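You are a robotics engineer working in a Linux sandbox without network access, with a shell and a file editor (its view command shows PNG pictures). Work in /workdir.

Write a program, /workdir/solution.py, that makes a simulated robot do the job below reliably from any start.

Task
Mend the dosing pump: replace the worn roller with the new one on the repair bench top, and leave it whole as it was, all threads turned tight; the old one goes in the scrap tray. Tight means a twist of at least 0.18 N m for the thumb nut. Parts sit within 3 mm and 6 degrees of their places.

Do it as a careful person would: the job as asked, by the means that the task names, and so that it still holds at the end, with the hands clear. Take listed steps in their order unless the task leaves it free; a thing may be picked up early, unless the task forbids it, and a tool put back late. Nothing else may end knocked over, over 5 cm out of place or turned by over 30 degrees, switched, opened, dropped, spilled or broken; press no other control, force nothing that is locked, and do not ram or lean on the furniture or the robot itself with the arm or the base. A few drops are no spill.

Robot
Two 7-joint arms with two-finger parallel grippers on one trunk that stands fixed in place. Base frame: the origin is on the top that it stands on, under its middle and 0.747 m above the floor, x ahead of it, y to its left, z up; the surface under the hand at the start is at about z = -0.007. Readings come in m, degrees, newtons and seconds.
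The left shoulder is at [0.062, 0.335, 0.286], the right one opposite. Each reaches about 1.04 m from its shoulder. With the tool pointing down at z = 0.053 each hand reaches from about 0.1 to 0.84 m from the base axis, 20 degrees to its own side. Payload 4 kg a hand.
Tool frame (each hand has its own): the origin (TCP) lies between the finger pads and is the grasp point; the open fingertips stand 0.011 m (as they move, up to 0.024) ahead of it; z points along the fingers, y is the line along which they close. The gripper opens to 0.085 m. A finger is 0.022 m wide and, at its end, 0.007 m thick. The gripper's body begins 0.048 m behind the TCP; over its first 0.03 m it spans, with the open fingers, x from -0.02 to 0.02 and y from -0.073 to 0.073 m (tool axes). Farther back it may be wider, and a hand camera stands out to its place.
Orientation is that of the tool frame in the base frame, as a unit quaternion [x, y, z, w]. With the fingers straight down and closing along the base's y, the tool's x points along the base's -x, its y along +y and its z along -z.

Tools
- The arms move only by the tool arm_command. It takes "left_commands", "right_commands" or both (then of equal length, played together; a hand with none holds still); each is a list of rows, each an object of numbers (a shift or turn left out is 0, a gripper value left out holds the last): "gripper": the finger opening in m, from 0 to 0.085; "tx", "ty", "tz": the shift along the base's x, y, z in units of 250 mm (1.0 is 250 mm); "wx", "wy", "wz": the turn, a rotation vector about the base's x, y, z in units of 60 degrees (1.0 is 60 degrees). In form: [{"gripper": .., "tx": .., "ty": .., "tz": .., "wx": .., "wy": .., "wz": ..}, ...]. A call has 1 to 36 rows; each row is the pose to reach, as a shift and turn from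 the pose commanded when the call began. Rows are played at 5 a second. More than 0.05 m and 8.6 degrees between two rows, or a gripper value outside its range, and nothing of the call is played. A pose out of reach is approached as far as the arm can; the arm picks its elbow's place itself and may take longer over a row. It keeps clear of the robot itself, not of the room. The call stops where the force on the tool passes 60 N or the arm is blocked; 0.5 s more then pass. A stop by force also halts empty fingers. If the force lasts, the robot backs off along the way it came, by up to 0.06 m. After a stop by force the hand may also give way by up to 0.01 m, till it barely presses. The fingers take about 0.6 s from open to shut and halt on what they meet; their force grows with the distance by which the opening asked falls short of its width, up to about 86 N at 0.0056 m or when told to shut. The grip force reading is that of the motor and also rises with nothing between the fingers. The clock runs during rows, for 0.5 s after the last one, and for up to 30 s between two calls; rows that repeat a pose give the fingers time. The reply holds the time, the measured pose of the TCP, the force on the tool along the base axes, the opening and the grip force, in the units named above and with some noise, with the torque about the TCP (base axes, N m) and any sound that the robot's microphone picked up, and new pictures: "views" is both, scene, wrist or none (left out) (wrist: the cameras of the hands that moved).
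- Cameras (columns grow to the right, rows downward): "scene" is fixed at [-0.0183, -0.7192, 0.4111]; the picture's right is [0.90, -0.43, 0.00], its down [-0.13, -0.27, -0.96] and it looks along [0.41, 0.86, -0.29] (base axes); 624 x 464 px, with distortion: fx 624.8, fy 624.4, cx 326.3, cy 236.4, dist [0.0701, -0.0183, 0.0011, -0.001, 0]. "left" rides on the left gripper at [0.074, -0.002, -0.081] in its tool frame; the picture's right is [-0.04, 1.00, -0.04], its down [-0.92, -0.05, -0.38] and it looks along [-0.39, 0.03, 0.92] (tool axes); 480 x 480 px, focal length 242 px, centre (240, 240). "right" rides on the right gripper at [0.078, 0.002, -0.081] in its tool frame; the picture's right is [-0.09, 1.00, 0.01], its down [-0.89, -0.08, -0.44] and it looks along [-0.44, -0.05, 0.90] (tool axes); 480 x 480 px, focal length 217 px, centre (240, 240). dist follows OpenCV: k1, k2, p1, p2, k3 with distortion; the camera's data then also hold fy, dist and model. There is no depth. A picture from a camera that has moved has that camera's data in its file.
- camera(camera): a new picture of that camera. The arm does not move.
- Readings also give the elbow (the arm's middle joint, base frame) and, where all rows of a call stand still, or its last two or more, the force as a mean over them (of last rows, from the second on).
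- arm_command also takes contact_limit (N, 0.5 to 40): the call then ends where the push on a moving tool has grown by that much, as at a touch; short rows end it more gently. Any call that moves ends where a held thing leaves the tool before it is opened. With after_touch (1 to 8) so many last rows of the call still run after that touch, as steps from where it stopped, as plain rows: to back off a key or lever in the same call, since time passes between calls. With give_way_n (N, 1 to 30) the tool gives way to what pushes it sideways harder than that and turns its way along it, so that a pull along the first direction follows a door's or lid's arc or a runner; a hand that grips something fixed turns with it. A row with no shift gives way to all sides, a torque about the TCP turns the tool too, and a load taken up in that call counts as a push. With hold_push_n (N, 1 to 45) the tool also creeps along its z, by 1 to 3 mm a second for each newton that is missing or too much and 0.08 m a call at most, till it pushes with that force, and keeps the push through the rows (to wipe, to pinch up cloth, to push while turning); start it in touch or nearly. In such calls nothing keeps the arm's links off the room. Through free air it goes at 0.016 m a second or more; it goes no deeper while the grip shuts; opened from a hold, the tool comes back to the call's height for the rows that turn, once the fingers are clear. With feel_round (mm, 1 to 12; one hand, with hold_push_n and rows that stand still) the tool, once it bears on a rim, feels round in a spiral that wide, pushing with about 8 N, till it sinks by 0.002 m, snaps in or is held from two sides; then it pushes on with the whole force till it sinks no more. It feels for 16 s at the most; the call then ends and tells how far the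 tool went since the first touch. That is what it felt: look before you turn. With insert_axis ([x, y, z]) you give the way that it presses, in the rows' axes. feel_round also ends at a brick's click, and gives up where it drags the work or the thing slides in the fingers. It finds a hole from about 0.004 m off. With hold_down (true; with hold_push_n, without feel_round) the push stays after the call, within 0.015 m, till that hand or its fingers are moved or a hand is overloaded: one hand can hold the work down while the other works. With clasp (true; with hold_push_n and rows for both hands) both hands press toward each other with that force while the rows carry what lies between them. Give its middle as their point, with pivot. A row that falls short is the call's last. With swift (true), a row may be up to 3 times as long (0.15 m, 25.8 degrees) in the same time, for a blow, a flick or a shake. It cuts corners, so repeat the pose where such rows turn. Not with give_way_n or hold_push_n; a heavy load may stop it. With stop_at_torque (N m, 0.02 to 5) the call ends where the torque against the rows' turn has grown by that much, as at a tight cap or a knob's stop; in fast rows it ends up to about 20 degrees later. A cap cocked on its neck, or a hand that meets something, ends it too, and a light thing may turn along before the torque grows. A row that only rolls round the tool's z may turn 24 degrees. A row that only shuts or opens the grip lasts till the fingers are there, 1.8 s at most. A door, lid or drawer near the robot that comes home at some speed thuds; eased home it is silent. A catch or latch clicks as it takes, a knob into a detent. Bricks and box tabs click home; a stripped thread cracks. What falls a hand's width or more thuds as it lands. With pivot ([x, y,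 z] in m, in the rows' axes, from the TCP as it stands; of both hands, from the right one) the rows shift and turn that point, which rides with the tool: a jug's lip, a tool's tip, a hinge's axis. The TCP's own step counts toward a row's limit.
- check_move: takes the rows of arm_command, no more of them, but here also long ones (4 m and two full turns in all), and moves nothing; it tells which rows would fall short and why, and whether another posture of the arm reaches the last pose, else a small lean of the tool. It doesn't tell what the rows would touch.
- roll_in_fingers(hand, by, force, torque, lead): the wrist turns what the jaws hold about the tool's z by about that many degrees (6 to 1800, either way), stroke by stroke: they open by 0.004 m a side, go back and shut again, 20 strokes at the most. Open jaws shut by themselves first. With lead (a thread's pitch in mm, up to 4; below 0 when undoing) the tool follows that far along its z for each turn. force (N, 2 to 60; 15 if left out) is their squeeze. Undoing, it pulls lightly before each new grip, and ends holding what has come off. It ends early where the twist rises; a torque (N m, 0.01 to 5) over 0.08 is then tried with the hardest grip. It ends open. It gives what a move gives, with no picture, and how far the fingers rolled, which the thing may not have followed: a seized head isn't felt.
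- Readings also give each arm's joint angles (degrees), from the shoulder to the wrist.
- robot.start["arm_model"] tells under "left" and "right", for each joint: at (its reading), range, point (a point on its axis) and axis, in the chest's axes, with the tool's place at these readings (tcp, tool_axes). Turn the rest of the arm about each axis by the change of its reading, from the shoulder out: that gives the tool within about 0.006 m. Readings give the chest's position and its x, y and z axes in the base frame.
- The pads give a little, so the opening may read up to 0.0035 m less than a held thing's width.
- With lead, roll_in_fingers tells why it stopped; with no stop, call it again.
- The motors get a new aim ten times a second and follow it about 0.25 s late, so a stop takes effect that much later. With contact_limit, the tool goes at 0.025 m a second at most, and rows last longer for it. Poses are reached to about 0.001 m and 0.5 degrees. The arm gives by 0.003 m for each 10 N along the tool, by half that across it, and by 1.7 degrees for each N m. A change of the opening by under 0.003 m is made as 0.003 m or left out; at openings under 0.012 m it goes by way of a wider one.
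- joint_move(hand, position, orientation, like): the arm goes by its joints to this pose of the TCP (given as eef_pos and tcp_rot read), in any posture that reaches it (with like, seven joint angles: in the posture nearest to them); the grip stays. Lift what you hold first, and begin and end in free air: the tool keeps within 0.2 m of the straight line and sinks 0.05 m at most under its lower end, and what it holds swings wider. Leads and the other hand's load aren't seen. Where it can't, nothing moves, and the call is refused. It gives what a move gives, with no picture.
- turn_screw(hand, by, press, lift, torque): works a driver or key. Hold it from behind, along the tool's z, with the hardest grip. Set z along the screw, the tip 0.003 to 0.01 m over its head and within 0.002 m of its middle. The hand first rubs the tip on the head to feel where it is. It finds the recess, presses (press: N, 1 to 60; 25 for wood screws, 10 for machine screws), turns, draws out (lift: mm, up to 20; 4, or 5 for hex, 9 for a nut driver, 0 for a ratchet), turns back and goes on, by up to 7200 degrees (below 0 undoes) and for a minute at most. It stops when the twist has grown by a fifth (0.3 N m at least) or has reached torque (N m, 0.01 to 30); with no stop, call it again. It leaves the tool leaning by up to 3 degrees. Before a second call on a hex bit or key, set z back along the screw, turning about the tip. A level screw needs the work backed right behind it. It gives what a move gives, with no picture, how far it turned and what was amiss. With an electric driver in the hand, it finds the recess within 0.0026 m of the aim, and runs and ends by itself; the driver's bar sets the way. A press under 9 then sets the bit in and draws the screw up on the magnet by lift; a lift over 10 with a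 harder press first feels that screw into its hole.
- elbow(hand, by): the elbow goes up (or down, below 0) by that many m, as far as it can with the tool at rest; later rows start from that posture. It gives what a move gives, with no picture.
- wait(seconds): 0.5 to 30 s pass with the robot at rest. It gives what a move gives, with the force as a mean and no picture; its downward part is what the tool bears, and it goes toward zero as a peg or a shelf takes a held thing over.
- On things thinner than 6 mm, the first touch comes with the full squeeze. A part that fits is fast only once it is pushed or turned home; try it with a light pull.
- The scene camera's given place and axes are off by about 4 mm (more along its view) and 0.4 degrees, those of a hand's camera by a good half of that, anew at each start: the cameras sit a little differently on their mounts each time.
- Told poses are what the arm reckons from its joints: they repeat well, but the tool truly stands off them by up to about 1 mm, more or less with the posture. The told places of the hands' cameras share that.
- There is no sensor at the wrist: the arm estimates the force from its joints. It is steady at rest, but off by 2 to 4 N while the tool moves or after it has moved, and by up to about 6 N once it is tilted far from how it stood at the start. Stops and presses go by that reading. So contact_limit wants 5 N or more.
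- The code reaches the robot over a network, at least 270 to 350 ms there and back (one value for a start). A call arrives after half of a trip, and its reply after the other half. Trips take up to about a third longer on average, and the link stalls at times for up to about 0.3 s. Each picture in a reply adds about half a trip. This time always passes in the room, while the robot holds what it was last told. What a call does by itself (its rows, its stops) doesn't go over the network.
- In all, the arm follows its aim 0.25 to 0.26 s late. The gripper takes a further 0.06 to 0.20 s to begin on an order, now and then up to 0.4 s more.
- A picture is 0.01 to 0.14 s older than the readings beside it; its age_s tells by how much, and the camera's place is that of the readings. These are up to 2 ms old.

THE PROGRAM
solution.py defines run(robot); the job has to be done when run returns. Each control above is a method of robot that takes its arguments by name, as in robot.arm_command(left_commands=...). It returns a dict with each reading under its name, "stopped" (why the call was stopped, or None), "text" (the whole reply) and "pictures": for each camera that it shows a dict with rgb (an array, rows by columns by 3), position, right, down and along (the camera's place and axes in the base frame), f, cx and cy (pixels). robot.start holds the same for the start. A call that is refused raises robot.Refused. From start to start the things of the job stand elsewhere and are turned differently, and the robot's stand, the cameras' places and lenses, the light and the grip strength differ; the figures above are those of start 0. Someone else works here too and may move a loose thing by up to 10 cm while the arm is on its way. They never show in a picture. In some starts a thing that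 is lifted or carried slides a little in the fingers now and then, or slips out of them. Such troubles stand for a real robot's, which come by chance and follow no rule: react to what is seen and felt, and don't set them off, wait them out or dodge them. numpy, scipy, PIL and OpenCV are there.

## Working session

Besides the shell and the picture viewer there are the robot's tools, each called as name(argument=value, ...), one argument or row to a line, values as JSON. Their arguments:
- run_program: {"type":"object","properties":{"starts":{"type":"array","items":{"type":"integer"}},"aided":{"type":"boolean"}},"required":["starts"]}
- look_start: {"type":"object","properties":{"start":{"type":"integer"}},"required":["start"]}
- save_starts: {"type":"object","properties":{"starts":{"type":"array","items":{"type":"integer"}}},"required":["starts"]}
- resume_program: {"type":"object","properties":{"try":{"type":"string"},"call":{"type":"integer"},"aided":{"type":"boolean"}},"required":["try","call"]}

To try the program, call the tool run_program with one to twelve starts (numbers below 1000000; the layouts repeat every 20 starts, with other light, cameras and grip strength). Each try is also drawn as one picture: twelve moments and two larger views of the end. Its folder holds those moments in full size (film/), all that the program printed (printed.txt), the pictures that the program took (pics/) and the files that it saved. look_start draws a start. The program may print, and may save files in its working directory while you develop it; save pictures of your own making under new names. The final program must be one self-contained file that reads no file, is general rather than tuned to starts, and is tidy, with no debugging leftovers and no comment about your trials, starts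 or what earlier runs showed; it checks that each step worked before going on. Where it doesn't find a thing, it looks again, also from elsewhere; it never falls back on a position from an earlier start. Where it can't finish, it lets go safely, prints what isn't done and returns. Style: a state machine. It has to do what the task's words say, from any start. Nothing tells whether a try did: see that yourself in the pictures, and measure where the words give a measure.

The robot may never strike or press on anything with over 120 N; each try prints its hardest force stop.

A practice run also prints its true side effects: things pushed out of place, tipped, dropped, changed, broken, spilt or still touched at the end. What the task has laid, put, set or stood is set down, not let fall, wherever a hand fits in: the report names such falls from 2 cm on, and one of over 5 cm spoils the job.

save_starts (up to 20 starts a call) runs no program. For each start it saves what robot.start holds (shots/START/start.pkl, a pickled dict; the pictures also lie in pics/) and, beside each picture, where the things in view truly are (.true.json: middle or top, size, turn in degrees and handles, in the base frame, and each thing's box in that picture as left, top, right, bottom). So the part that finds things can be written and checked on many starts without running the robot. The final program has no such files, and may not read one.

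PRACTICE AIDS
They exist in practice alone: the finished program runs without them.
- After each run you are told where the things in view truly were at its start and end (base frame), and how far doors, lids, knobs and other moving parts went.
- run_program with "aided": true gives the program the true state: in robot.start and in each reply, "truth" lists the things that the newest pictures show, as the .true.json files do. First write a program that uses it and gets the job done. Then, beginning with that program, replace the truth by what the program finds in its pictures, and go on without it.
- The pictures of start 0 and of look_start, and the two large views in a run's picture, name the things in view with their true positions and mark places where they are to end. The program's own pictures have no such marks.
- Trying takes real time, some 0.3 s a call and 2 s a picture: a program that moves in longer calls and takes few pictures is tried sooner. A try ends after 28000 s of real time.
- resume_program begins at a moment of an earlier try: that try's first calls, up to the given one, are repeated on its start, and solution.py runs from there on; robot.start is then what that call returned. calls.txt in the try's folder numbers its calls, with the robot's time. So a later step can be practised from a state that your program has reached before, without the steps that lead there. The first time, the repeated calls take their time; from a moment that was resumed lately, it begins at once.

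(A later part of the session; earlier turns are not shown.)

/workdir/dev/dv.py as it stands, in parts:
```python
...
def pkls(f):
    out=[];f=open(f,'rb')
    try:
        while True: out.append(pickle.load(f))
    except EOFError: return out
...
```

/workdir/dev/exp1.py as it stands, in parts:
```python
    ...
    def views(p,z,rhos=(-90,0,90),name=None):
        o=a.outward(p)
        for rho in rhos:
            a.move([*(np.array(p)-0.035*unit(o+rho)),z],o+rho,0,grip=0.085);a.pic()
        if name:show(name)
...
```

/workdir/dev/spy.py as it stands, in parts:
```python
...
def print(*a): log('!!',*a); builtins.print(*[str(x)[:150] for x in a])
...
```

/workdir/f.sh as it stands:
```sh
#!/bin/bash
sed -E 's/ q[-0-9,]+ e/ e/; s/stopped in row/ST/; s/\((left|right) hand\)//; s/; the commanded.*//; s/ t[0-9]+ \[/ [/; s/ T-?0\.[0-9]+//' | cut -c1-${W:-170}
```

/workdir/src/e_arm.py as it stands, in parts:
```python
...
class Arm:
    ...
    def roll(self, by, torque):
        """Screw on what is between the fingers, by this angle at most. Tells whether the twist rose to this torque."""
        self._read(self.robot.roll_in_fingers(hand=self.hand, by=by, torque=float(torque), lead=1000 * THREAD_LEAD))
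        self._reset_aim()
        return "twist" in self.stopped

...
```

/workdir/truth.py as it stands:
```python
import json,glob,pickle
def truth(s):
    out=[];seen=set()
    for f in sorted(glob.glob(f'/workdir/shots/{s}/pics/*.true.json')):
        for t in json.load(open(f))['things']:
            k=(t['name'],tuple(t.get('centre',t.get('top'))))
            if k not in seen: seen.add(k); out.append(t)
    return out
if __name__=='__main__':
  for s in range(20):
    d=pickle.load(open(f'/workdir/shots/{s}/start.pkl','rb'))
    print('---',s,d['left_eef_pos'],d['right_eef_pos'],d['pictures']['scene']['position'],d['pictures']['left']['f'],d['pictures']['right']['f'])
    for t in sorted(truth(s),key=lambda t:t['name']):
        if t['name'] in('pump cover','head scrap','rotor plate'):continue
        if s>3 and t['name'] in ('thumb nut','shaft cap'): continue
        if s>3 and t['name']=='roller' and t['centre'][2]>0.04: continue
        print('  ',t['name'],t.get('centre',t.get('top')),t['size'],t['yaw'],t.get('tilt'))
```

```bash
cd /workdir && for s in 130 132 133 135 76; do echo "== $s"; awk '/# SCREW_ON/{c=1} c' runs/045_start$s/log.txt | grep -E "roll<|wrench<tighten 17" | sed -E 's/^ *[0-9]+ (r|w)[a-z<]* .* h(-?[0-9]+)\..* g([0-9]+) F\[[^]]*\] T(-?[0-9.]+) (the twist|stopped in row [0-9]+)?.*NUT(-?[0-9]+) PUMP(-?[0-9]+)( fingers rolled: ([0-9]+))?.*/\1\9\5 N\6 P\7 T\4 g\3;/; s/the twist/^/; s/^(r.*) T.*;/\1;/' | tr '\n' ' '; echo; done; grep -A12 "# PRESS_HOME" runs/045_start135/log.txt | ./f.sh; grep -n heard runs/045_start135/log.txt | ./f.sh
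```

```text
== 130
r621 N-87 P160; w N-118 P159 T0.46 g83; r12 N-129 P158; r0 N-128 P156; w N-142 P154 T-0.20 g82; r0 N-140 P150; r421 N175 P160; w N144 P160 T0.15 g83; r12 N134 P158; r0 N134 P157; w N131 P157 T0.51 g83; r12 N127 P149; r451 N-168 P159; w N163 P157 T0.31 g83; r1 N161 P156; 
== 132
r452 N53 P-173; w N23 P-173 T-0.05 g82; r12 N12 P-173; r0 N9 P-171; w N4 P-172 T0.46 g83; r0 N5 P-172; r460 N53 P-172; w N22 P-172 T0.00 g83; r1 N16 P-172; r443 N-35 P-172; w N-66 P-172 T-0.12 g83; r0 N-70 P-174; 
== 133
r464 N130 P157; w N102 P157 T0.29 g65; r1 N100 P157; r483 N41 P158; w N12 P158 T0.40 g65; r12 N2 P158; r0 N0 P158; w N-10 P158 T-0.56 g65; r0 N-11 P158; r473 N-101 P158; w N-130 P158 T0.60 g65; r0 N-140 P158; 
== 135
r416 N-26 P-3; w N-55 P-3 T0.38 g65; r0 N-56 P-3; r421 N-24 P-3; w N-54 P-3 T0.32 g65; r12 N-66 P-3; r0 N-62 P-3; w N-70 P-3 T-0.13 g64; r0 N-75 P-3; r421 N-25 P-3; w N-51 P-3 T0.38 g65; r0 N-54 P-3; 
== 76
r503 N117 P6; w N90 P2 T-0.06 g92; r12 N91 P-19; r515 N108 P5; w N86 P-6 T0.28 g92; r12 N86 P-18; r493 N-39 P9; w N-62 P1 T0.47 g92; r12 N-62 P-12; 
# PRESS_HOME shaft cap call 295 real 817
  296 feel<press_home 8 [496.8 -95.5 146.5] h28.8 p0 w0.0 g55 F[2 -0 2] e-10 TOUCH8
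  297 press_home 5 [496.5 -95.8 170.4] h28.8 p0 w0.0 g53 F[2 0 -1] e-9 
  298 travel<look 4 [457.0 -117.4 188.6] h28.8 p0 w85.2 g0 F[-0 -1 -2] e-9 
  299 PIC right
 = pump [496.2 -95.5 -4.1] y-3.06 s1.0276 [0.0 0.0 0.0] [0.8 -1.7 0.7] | true [496.0 -97.0] y-3.0 t0 z[-0.003, 0.116]
# NEXT_STEP shaft cap call 299 real 823
# SEEK cover call 299 real 823
  300 travel<look 13 [635.2 -367.5 130.1] h-3.2 p-0 w85.2 g0 F[-1 0 0] e-7 
  301 PIC right
 = part cover True BENCH [680.1 -369.7 -5.2] y-37.9 t0 ax-65 | true [688.0 -360.0] y-38.0 t0 z[-0.003, 0.051]
# PICK_UP cover call 301 real 825
  302 travel<straddle 5 [679.3 -369.2 81.7] h-3.1 p0 w48.4 g0 F[3 -1 0] e-7 
188:  147 pull<unsnap 2 [496.4 -95.3 140.1] h28.8 p-0 w17.2 g64 F[3 0 -1] e10  heard: pop
394:  295 feel_top 1 [496.5 -95.5 170.8] h28.7 p0 w0.0 g52 F[3 1 0] e-10  heard: snap
```

```bash
cd /workdir && sed -n 378,395p runs/045_start135/log.txt | ./f.sh;  sed -n 408,432p runs/045_start135/log.txt | grep -v "travel\|let_go" | ./f.sh; python3 - <<'EOF'
exec(open('/workdir/dev/dv.py').read())
for d in pkls('/workdir/runs/045_start135/views.pkl'):
    if d['n']>285 or d['n']<20:
        print(d['n'],[(t['foot_top_z'],t['tilt']) for t in d['truth'] if t['name']=='shaft cap'],end='; ')
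EOF
echo; grep -h "heard: snap" runs/04[05]_*/log.txt runs/03[26]_*/log.txt | awk '{print $2}' | sort | uniq -c
```

```text
  282 feel<straddle<pick_up 2 [360.4 30.5 23.3] h50.7 p-0 w31.2 g0 F[2 2 1] e-12 
  283 grip<squeeze<pick_up 1 [360.4 30.5 23.3] h50.7 p-0 w17.2 g65 F[3 2 0] e-12 
  284 pick_up 3 [360.7 31.2 42.9] h50.7 p-0 w17.2 g65 F[3 -0 -1] e-12 
# FIT shaft cap call 284 real 800
  285 travel<fit 9 [495.7 -95.9 171.9] h29.1 p-0 w17.2 g65 F[2 1 1] e-10 
  286 feel<fit 2 [495.8 -95.4 149.0] h29.2 p-0 w17.2 g65 F[1 0 2] e-10 
  287 feel<work_in<fit 15 [496.4 -95.3 135.0] h29.2 p-0 w17.2 g65 F[1 1 2] e-10 TOUCH14
  288 grip<let_go<fit 1 [496.4 -95.3 134.9] h29.2 p-0 w28.8 g0 F[1 1 1] e-10 
  289 let_go<fit 3 [495.9 -95.4 160.4] h29.2 p-0 w28.8 g0 F[2 0 -2] e-10 
# CHECK_SEAT shaft cap call 289 real 810
  290 travel<look 4 [456.9 -117.0 187.8] h28.8 p-0 w85.2 g0 F[1 0 -0] e-9 
  291 PIC right
 = pump [496.2 -95.6 -4.1] y-3.08 s1.0276 [0.0 0.0 0.0] [0.8 -1.7 0.7] | true [496.0 -97.0] y-3.0 t0 z[-0.003, 0.116]
  292 travel<feel_top 4 [496.4 -95.2 162.6] h28.8 p0 w0.0 g49 F[2 -0 -1] e-9 
  293 feel<touch<feel_top 1 [496.4 -95.2 156.4] h28.8 p0 w0.0 g52 F[1 0 0] e-9 
  294 feel<touch<feel_top 19 [496.7 -95.5 146.5] h28.8 p0 w0.0 g55 F[1 1 2] e-10 TOUCH13
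  295 feel_top 1 [496.5 -95.5 170.8] h28.7 p0 w0.0 g52 F[3 1 0] e-10  heard: snap
 = top 122.2 (-0.1) | true [496.0 -96.0] y-3.0 t0 z[0.109, 0.123]
  303 feel<straddle<pick_up 2 [679.8 -369.7 56.8] h-3.1 p0 w48.4 g0 F[2 -0 1] e-6 
  304 grip<squeeze<pick_up 1 [679.9 -369.6 57.3] h-3.1 p0 w34.4 g38 F[2 0 1] e-6 
  305 pick_up 3 [680.1 -369.5 77.5] h-3.1 p0 w34.4 g38 F[2 1 -0] e-6 
# FIT cover call 305 real 828
  307 feel<fit 3 [496.1 -95.1 159.5] h31.5 p-0 w34.4 g38 F[2 0 0] e-9 
  308 feel<work_in<fit 22 [496.4 -95.4 132.8] h31.6 p0 w34.4 g38 F[1 -0 2] e-10 TOUCH21
# CHECK_SEAT cover call 310 real 841
  312 PIC right
 = pump [496.3 -95.5 -4.1] y-3.09 s1.0276 [0.0 0.0 0.0] [0.8 -1.7 0.7] | true [496.0 -97.0] y-3.0 t0 z[-0.003, 0.116]
  314 feel<touch<feel_top 1 [496.6 -95.3 160.4] h28.9 p-0 w0.0 g52 F[2 -1 0] e-9 
  315 feel<touch<feel_top 19 [496.9 -95.1 150.6] h28.9 p-0 w0.0 g55 F[2 1 1] e-9 TOUCH14
  316 feel_top 1 [496.1 -95.8 175.2] h28.8 p0 w0.0 g52 F[2 0 -1] e-9 
 = top 126.3 (-0.1) | true [498.0 -83.0] y-3.0 t0 z[0.072, 0.127]
# NEXT_STEP cover call 316 real 851
# SEEK thumb nut call 316 real 851
  318 PIC right
 = part thumb nut True BENCH [450.5 -301.1 -4.2] y56.5 t0 ax19 | true [451.0 -301.0] y-77.0 t0 z[-0.003, 0.039]
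# PICK_UP thumb nut call 318 real 853
6 [([0.107, 0.122], 0)]; 8 [([0.107, 0.122], 0)]; 11 [([0.107, 0.122], 0)]; 13 [([0.107, 0.122], 0)]; 15 [([0.107, 0.122], 0)]; 17 [([0.107, 0.122], 0)]; 19 [([0.107, 0.122], 0)]; 291 [([0.109, 0.123], 0)]; 299 [([0.109, 0.123], 0)]; 301 [([0.109, 0.123], 0)]; 312 [([0.109, 0.123], 0)]; 318 [([0.109, 0.123], 0)]; 331 [([0.109, 0.123], 0)]; 352 [([0.109, 0.123], 0)]; 354 [([0.109, 0.123], 0)]; 365 [([0.109, 0.123], 0)]; 386 [([0.109, 0.123], 0)]; 399 [([0.109, 0.123], 0)]; 401 [([0.109, 0.123], 0)]; 414 [([0.109, 0.123], 0)]; 435 [([0.109, 0.123], 0)]; 437 [([0.109, 0.123], 0)]; 439 [([0.109, 0.123], 0)]; 441 [([0.109, 0.123], 0)]; 
      1 feel<touch<feel_top
      3 feel<work_in<fit
      1 feel_top
     31 press_home
      2 travel<lay
```

```bash
cd /workdir && grep "heard: snap" runs/0[2-4]*/log.txt | grep -v " press_home " | sed 's/runs.//; s/.log.txt: //' | W=150 ./f.sh; grep -oh "heard: [a-z, ]*" runs/0[2-4]*/log.txt | sort | uniq -c; python3 - <<'EOF'
exec(open('/workdir/dev/dv.py').read())
for f in sorted(glob.glob('/workdir/runs/04[05]_*/views.pkl')+glob.glob('/workdir/runs/03[2]_*/views.pkl')):
    V=pkls(f);z=[t['centre'][2] for d in V for t in d['truth'] if t['name']=='shaft cap']
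    L=open(f[:-9]+'log.txt').read().split('\n');i=[k for k,l in enumerate(L) if 'heard: snap' in l]
    if i: print(f.split('/')[3][9:],'%.0f'%(1000*(z[-1]-z[0])),L[i[-1]].split()[1][:7],re.findall(r'F\[\S+ \S+ (\S+)\]',L[i[-1]-1]+L[i[-1]]),end='; ')
EOF
```

```text
022_start43 250 press_home<fit 3 [302.4 -102.3 126.6] h44.2 p0 w16.8 g94 F[-3 -3 24] e-3  heard: snap
022_start48 252 press_home<fit 3 [478.7 -13.9 124.5] h37.4 p-0 w16.0 g93 F[-2 0 8] e-8  heard: snap
022_start56 237 press_home<fit 3 [412.5 -102.8 122.2] h33.6 p0 w16.0 g93 F[-6 -6 30] e-1  heard: snap
023_start25 143 grip<let_go<back_off 1 [534.0 62.0 140.3] h49.9 p0 w30.4 g0 F[0 -1 0] e2  heard: snap
023_start25 152 feel<touch<hold_down 2 [616.9 -1.7 121.0] h-58.7 p-33 w0.0 g69 F[2 -4 3] e-9 TOUCH1 heard: snap
023_start25 271 press_home<fit 3 [516.8 99.4 140.9] h-27.4 p0 w17.6 g87 F[-3 0 19] e-10  heard: snap
023_start26 237 press_home<fit 3 [535.0 13.2 140.2] h-34.4 p1 w17.6 g88 F[-10 8 39] e9  heard: snap
023_start29 233 press_home<fit 3 [555.0 26.1 129.3] h-31.9 p0 w16.8 g70 F[-10 7 34] e9  heard: snap
032_start72 229 travel<lay 19 [384.6 -69.4 120.8] h4.6 p6 w15.9 g79 F[-1 3 -4] e2 ST 3 : the force on the tool passed its limit at 73 N (the readings 
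032_start72 232 travel<lay 9 [410.3 -106.1 120.3] h4.7 p11 w15.9 g78 F[0 1 -7] e-0 ST 4 : the force on the tool passed its limit at 68 N (the readings
032_start73 229 feel<work_in<fit 15 [503.1 25.4 127.8] h-35.0 p0 w16.3 g51 F[1 0 4] e9 TOUCH15 heard: snap
032_start77 236 feel<touch<feel_top 19 [505.0 -8.8 146.0] h36.4 p-0 w0.0 g48 F[2 2 1] e9 TOUCH15 heard: snap
040_start104 268 feel<work_in<fit 15 [311.8 -101.3 137.4] h43.1 p0 w17.9 g94 F[-1 0 -3] e-1 TOUCH14 heard: snap
040_start119 268 feel<work_in<fit 14 [506.6 -32.5 123.7] h34.3 p0 w16.1 g60 F[3 1 1] e8 TOUCH13 heard: snap
045_start135 295 feel_top 1 [496.5 -95.5 170.8] h28.7 p0 w0.0 g52 F[3 1 0] e-10  heard: snap
     75 heard: pop
     59 heard: snap
      1 heard: thud
66 0 press_h ['30', '36']; 67 0 press_h ['38', '46']; 68 0 press_h ['17', '24']; 69 0 press_h ['8', '15']; 71 0 press_h ['18', '24']; 72 0 travel< ['-7']; 73 0 feel<wo ['5', '4']; 74 0 press_h ['7', '14']; 75 0 press_h ['8', '16']; 77 0 feel<to ['1', '1']; 100 0 press_h ['14', '26']; 102 0 press_h ['17', '24']; 103 0 press_h ['13', '23']; 104 0 feel<wo ['0', '-3']; 105 0 press_h ['39', '45']; 106 0 press_h ['28', '36']; 108 0 press_h ['18', '24']; 111 0 press_h ['15', '23']; 114 0 press_h ['19', '25']; 116 0 press_h ['19', '26']; 118 0 press_h ['10', '18']; 119 0 feel<wo ['1', '1']; 121 0 press_h ['7', '14']; 127 0 press_h ['22', '30']; 129 0 press_h ['30', '36']; 130 0 press_h ['22', '29']; 132 0 press_h ['17', '22']; 133 0 press_h ['24', '32']; 135 2 feel_to ['2', '0']; 137 0 press_h ['32', '40']; 140 0 press_h ['14', '24']; 143 0 press_h ['35', '46']; 145 0 press_h ['23', '30']; 76 0 press_h ['32', '41']; 
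```

```bash
cd /workdir && grep -A32 -m1 "# HOLD_DOWN" runs/045_start129/log.txt | cut -c1-150 | sed 's/<hold_down//' | awk 'NR!=2 && (NR<7 || NR>10)'; grep -B22 "heard: pop" runs/045_start129/log.txt | cut -c1-140| sed 's/<hold_down//' | tail -16; cat > solution.py <<'EOF'
def run(robot):
    o=robot.roll_in_fingers(hand='right',by=12,lead=1.0,torque=0.2);print({k:v for k,v in o.items() if 'finger' in k or 'stroke' in k})
EOF
```

```text
# HOLD_DOWN shaft cap call 157 real 729
  159 go_in 36 t582 [581.2 -9.1 126.5] h-52.2 p-40 w70.4 g0 F[1 2 2] T0.08 q14,62,-1,49,-35,87,-59 e-12 
  160 go_in 2 t583 [565.0 11.7 99.2] h-52.1 p-40 w70.4 g0 F[-0 0 1] T-0.17 q16,63,-1,54,-36,82,-58 e-12 
  161 feel<touch 1 t584 [565.4 11.3 93.4] h-52.1 p-40 w70.4 g0 F[0 0 1] T0.01 q16,63,-1,54,-36,82,-57 e-12 
  162 feel<touch 12 t587 [565.8 11.8 84.6] h-51.8 p-40 w70.0 g0 F[0 1 1] T-0.12 q16,64,-1,54,-36,81,-56 e-12 TOUCH12
  167 bear_down 1 t594 [566.7 12.3 84.0] h-51.9 p-41 w70.4 g11 F[-2 -0 41] T-0.07 q16,65,-2,53,-36,82,-57 e-12 
  168 bear_down 1 t597 [569.8 13.6 82.2] h-47.9 p-40 w66.8 g0 F[-0 -1 6] T-0.27 q15,64,-3,55,-36,79,-53 e-13 stopped in row 1 (right hand): 
  169 pull 2 t599 [544.9 31.2 127.8] h-32.2 p30 w16.8 g44 F[-0 -1 -7] T-0.25 q-10,56,-72,108,92,51,-71 e23 
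  170 pull 2 t600 [544.9 31.5 127.8] h-32.2 p30 w16.8 g44 F[-1 0 -16] T-0.29 q-10,56,-72,108,92,51,-71 e23 
  171 pull 2 t601 [545.4 31.6 128.8] h-32.2 p29 w16.8 g44 F[-1 1 -19] T-0.29 q-10,56,-72,108,91,51,-70 e23 
  172 pull 2 t603 [545.3 30.8 130.8] h-32.1 p29 w16.8 g44 F[1 -1 -23] T-0.34 q-10,56,-72,108,90,51,-70 e23 
  173 pull 2 t604 [545.2 31.4 132.3] h-32.1 p29 w16.8 g44 F[1 -1 -26] T-0.44 q-10,56,-72,107,90,51,-69 e23 
  174 pull 8 t606 [545.1 30.8 127.9] h-32.2 p30 w16.8 g44 F[-2 2 -9] T-0.17 q-10,56,-72,109,92,50,-71 e23 
!! HOLD_DOWN: the shaft cap does not come off
# BACK_OFF shaft cap call 174 real 829
  175 grip<let_go<back_off 1 t608 [545.1 30.5 128.4] h-32.0 p30 w28.4 g0 F[1 -2 -1] T-0.08 q-10,56,-72,108,92,50,-71 e23 
  176 let_go<back_off 3 t610 [545.4 31.6 152.7] h-31.9 p30 w28.4 g0 F[0 -1 -1] T-0.25 q-11,54,-74,107,87,51,-67 e23 
  177 back_off 1 t611 [528.0 42.1 186.9] h-32.3 p30 w28.4 g0 F[0 -1 -1] T-0.25 q-14,50,-78,109,82,53,-65 e23 
  178 go_back<back_off 36 t619 [249.4 -646.4 334.7] h-142.7 p-3 w69.2 g0 F[0 -1 0] T-0.01 q-34,9,33,93,-8,80,-74 e2 
  179 go_back<back_off 4 t620 [198.2 -647.8 396.9] h-150.5 p0 w69.2 g0 F[1 -1 1] T-0.01 q-35,4,35,86,-2,90,-81 e1 
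# NEXT_STEP shaft cap call 179 real 849
# GRIP_ON_PUMP shaft cap call 179 real 849
  180 travel<look 7 t623 [516.3 49.1 184.0] h-32.4 p0 w84.8 g0 F[2 0 0] T-0.27 q-1,58,-76,77,56,86,-38 e20 
  181 travel<look<look_at_pump 5 t626 [517.7 48.8 378.3] h-32.4 p0 w84.8 g0 F[2 0 -0] T-0.23 q8,46,-75,47,48,109,-24 e13 
  182 adopt<travel<look<look_at_pump 0 t630 [417.4 111.8 379.0] h-32.2 p-0 w84.8 g0 F[2 0 -1] T-0.29 q32,14,0,76,-0,89,1 e0 
  183 travel<look 10 t633 [517.4 48.9 185.2] h-32.2 p0 w84.8 g0 F[2 0 -0] T-0.33 q31,36,-0,78,0,66,0 e0 
  184 PIC left
 = pump [555.3 24.8 -6.3] y166.84 s1.0049 [0.0 0.0 0.0] [1.2 -1.6 4.0] | true [556.0 26.0] y167.0 t0 z[-0.006, 0.112]
  198 go_in 1 t666 [562.2 11.0 97.2] h-63.6 p-40 w69.2 g0 F[0 -1 0] T-0.15 q14,58,-4,67,-39,70,-60 e-13 
  199 feel<touch 1 t667 [561.8 10.9 92.4] h-63.7 p-40 w69.2 g0 F[0 -0 1] T-0.01 q14,58,-4,67,-39,69,-60 e-13 
  200 feel<touch 12 t670 [562.1 10.9 84.7] h-63.5 p-40 w69.2 g0 F[-1 -2 2] T-0.13 q14,59,-4,67,-39,69,-60 e-13 TOUCH11
  201 bear_down 4 t672 [562.7 11.3 84.1] h-63.3 p-40 w70.4 g5 F[-4 -4 18] T-0.12 q13,59,-4,67,-39,69,-59 e-13 
  202 bear_down 3 t673 [562.9 11.5 83.9] h-63.3 p-41 w71.2 g8 F[-4 -4 28] T-0.08 q13,59,-4,66,-39,69,-59 e-13 
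  203 bear_down 2 t675 [561.9 12.7 82.1] h-63.3 p-41 w76.8 g0 F[-3 1 28] T-0.05 q13,59,-4,67,-40,69,-59 e-13 
  204 bear_down 2 t676 [562.3 11.8 83.0] h-63.5 p-41 w73.6 g15 F[-4 -4 42] T0.40 q14,60,-4,66,-39,70,-60 e-13 
  205 bear_down 1 t677 [562.3 11.8 83.0] h-63.5 p-41 w73.6 g15 F[-4 -3 43] T0.41 q14,60,-4,66,-39,70,-60 e-13 
  206 bear_down 1 t678 [562.2 11.7 83.0] h-63.5 p-41 w73.6 g15 F[-3 -3 43] T0.02 q14,59,-4,66,-39,69,-60 e-13 
  207 pull 2 t680 [544.9 30.9 128.2] h-32.4 p30 w16.8 g43 F[2 -1 -8] T-0.30 q-10,56,-72,109,92,51,-71 e23 
  208 pull 2 t681 [545.0 30.8 128.2] h-32.4 p30 w16.8 g44 F[1 -1 -17] T-0.30 q-10,56,-72,108,92,51,-71 e23 
  209 pull 2 t682 [545.1 30.8 128.3] h-32.3 p29 w16.8 g44 F[0 -0 -23] T-0.29 q-10,56,-72,108,91,51,-70 e23 
  210 pull 2 t683 [545.2 30.8 128.4] h-32.2 p29 w16.8 g44 F[1 -2 -29] T-0.30 q-10,56,-72,108,91,51,-70 e23 
  211 pull 2 t684 [545.2 30.8 128.5] h-32.1 p29 w16.8 g43 F[3 -4 -34] T-0.30 q-10,56,-72,108,90,51,-69 e23 
  212 pull 2 t686 [545.5 31.5 128.6] h-32.0 p29 w16.8 g44 F[4 -4 -38] T-0.37 q-10,56,-72,107,90,51,-69 e23 
  213 pull 2 t688 [544.2 31.8 147.3] h-32.3 p30 w16.8 g44 F[1 -0 -1] T-0.19 q-11,54,-73,108,89,51,-69 e23  heard: pop
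```

resume_program(
  try="040_start100",
  call=310,
)

```text
start 100: the program ran to its end; ended at 974 s after 1 calls; force stops 0; side effects: none; picture: runs/046_start100/film.png
truly, at the start (base frame, m): roller middle [0.412, -0.19, 0.006], turned -104.0 degrees; roller middle [0.304, -0.146, 0.071], turned -84.0 degrees; roller middle [0.299, -0.102, 0.071], turned -84.0 degrees; rotor plate middle [0.282, -0.126, 0.092], turned -84.0 degrees; pump cover middle [0.3, -0.124, 0.093], turned -84.0 degrees; shaft cap middle [0.289, -0.126, 0.108], turned -84.0 degrees; thumb nut middle [0.351, -0.119, 0.092], turned -84.0 degrees; thumb nut middle [0.251, -0.075, 0.094], turned -58.0 degrees; thumb nut middle [0.263, -0.183, 0.092], turned -84.0 degrees; worn roller middle [0.263, -0.128, 0.071], turned -84.0 degrees; head scrap top [0.358, 0.172, -0.003], turned -97.0 degrees; leaflet middle [0.602, -0.06, 0.124], turned -88.0 degrees; scrap tray middle [0.358, 0.172, 0.008], turned -97.0 degrees; pump body middle [0.287, -0.126, 0.052], turned -84.0 degrees; leaflet middle [0.855, -0.103, 0.124], turned 85.0 degrees
truly, at the end (base frame, m): roller middle [0.265, -0.128, 0.071], turned -116.0 degrees; roller middle [0.299, -0.1, 0.071], turned -80.0 degrees; rotor plate middle [0.284, -0.125, 0.092], turned -80.0 degrees; pump cover middle [0.302, -0.121, 0.093], turned -79.0 degrees; shaft cap middle [0.291, -0.124, 0.108], turned -151.0 degrees; thumb nut middle [0.23, 0.069, 0.014], turned -102.0 degrees; thumb nut middle [0.25, -0.076, 0.094], turned -158.0 degrees; thumb nut middle [0.441, -0.35, 0.014], turned -168.0 degrees; worn roller middle [0.353, 0.162, 0.01], turned -23.0 degrees; head scrap top [0.358, 0.172,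 -0.003], turned -97.0 degrees; pump body middle [0.289, -0.124, 0.052], turned -80.0 degrees; scrap tray middle [0.358, 0.172, 0.008], turned -97.0 degrees; leaflet middle [0.602, -0.06, 0.124], turned -88.0 degrees
{'fingers rolled': 12.0, 'strokes': 1}
```

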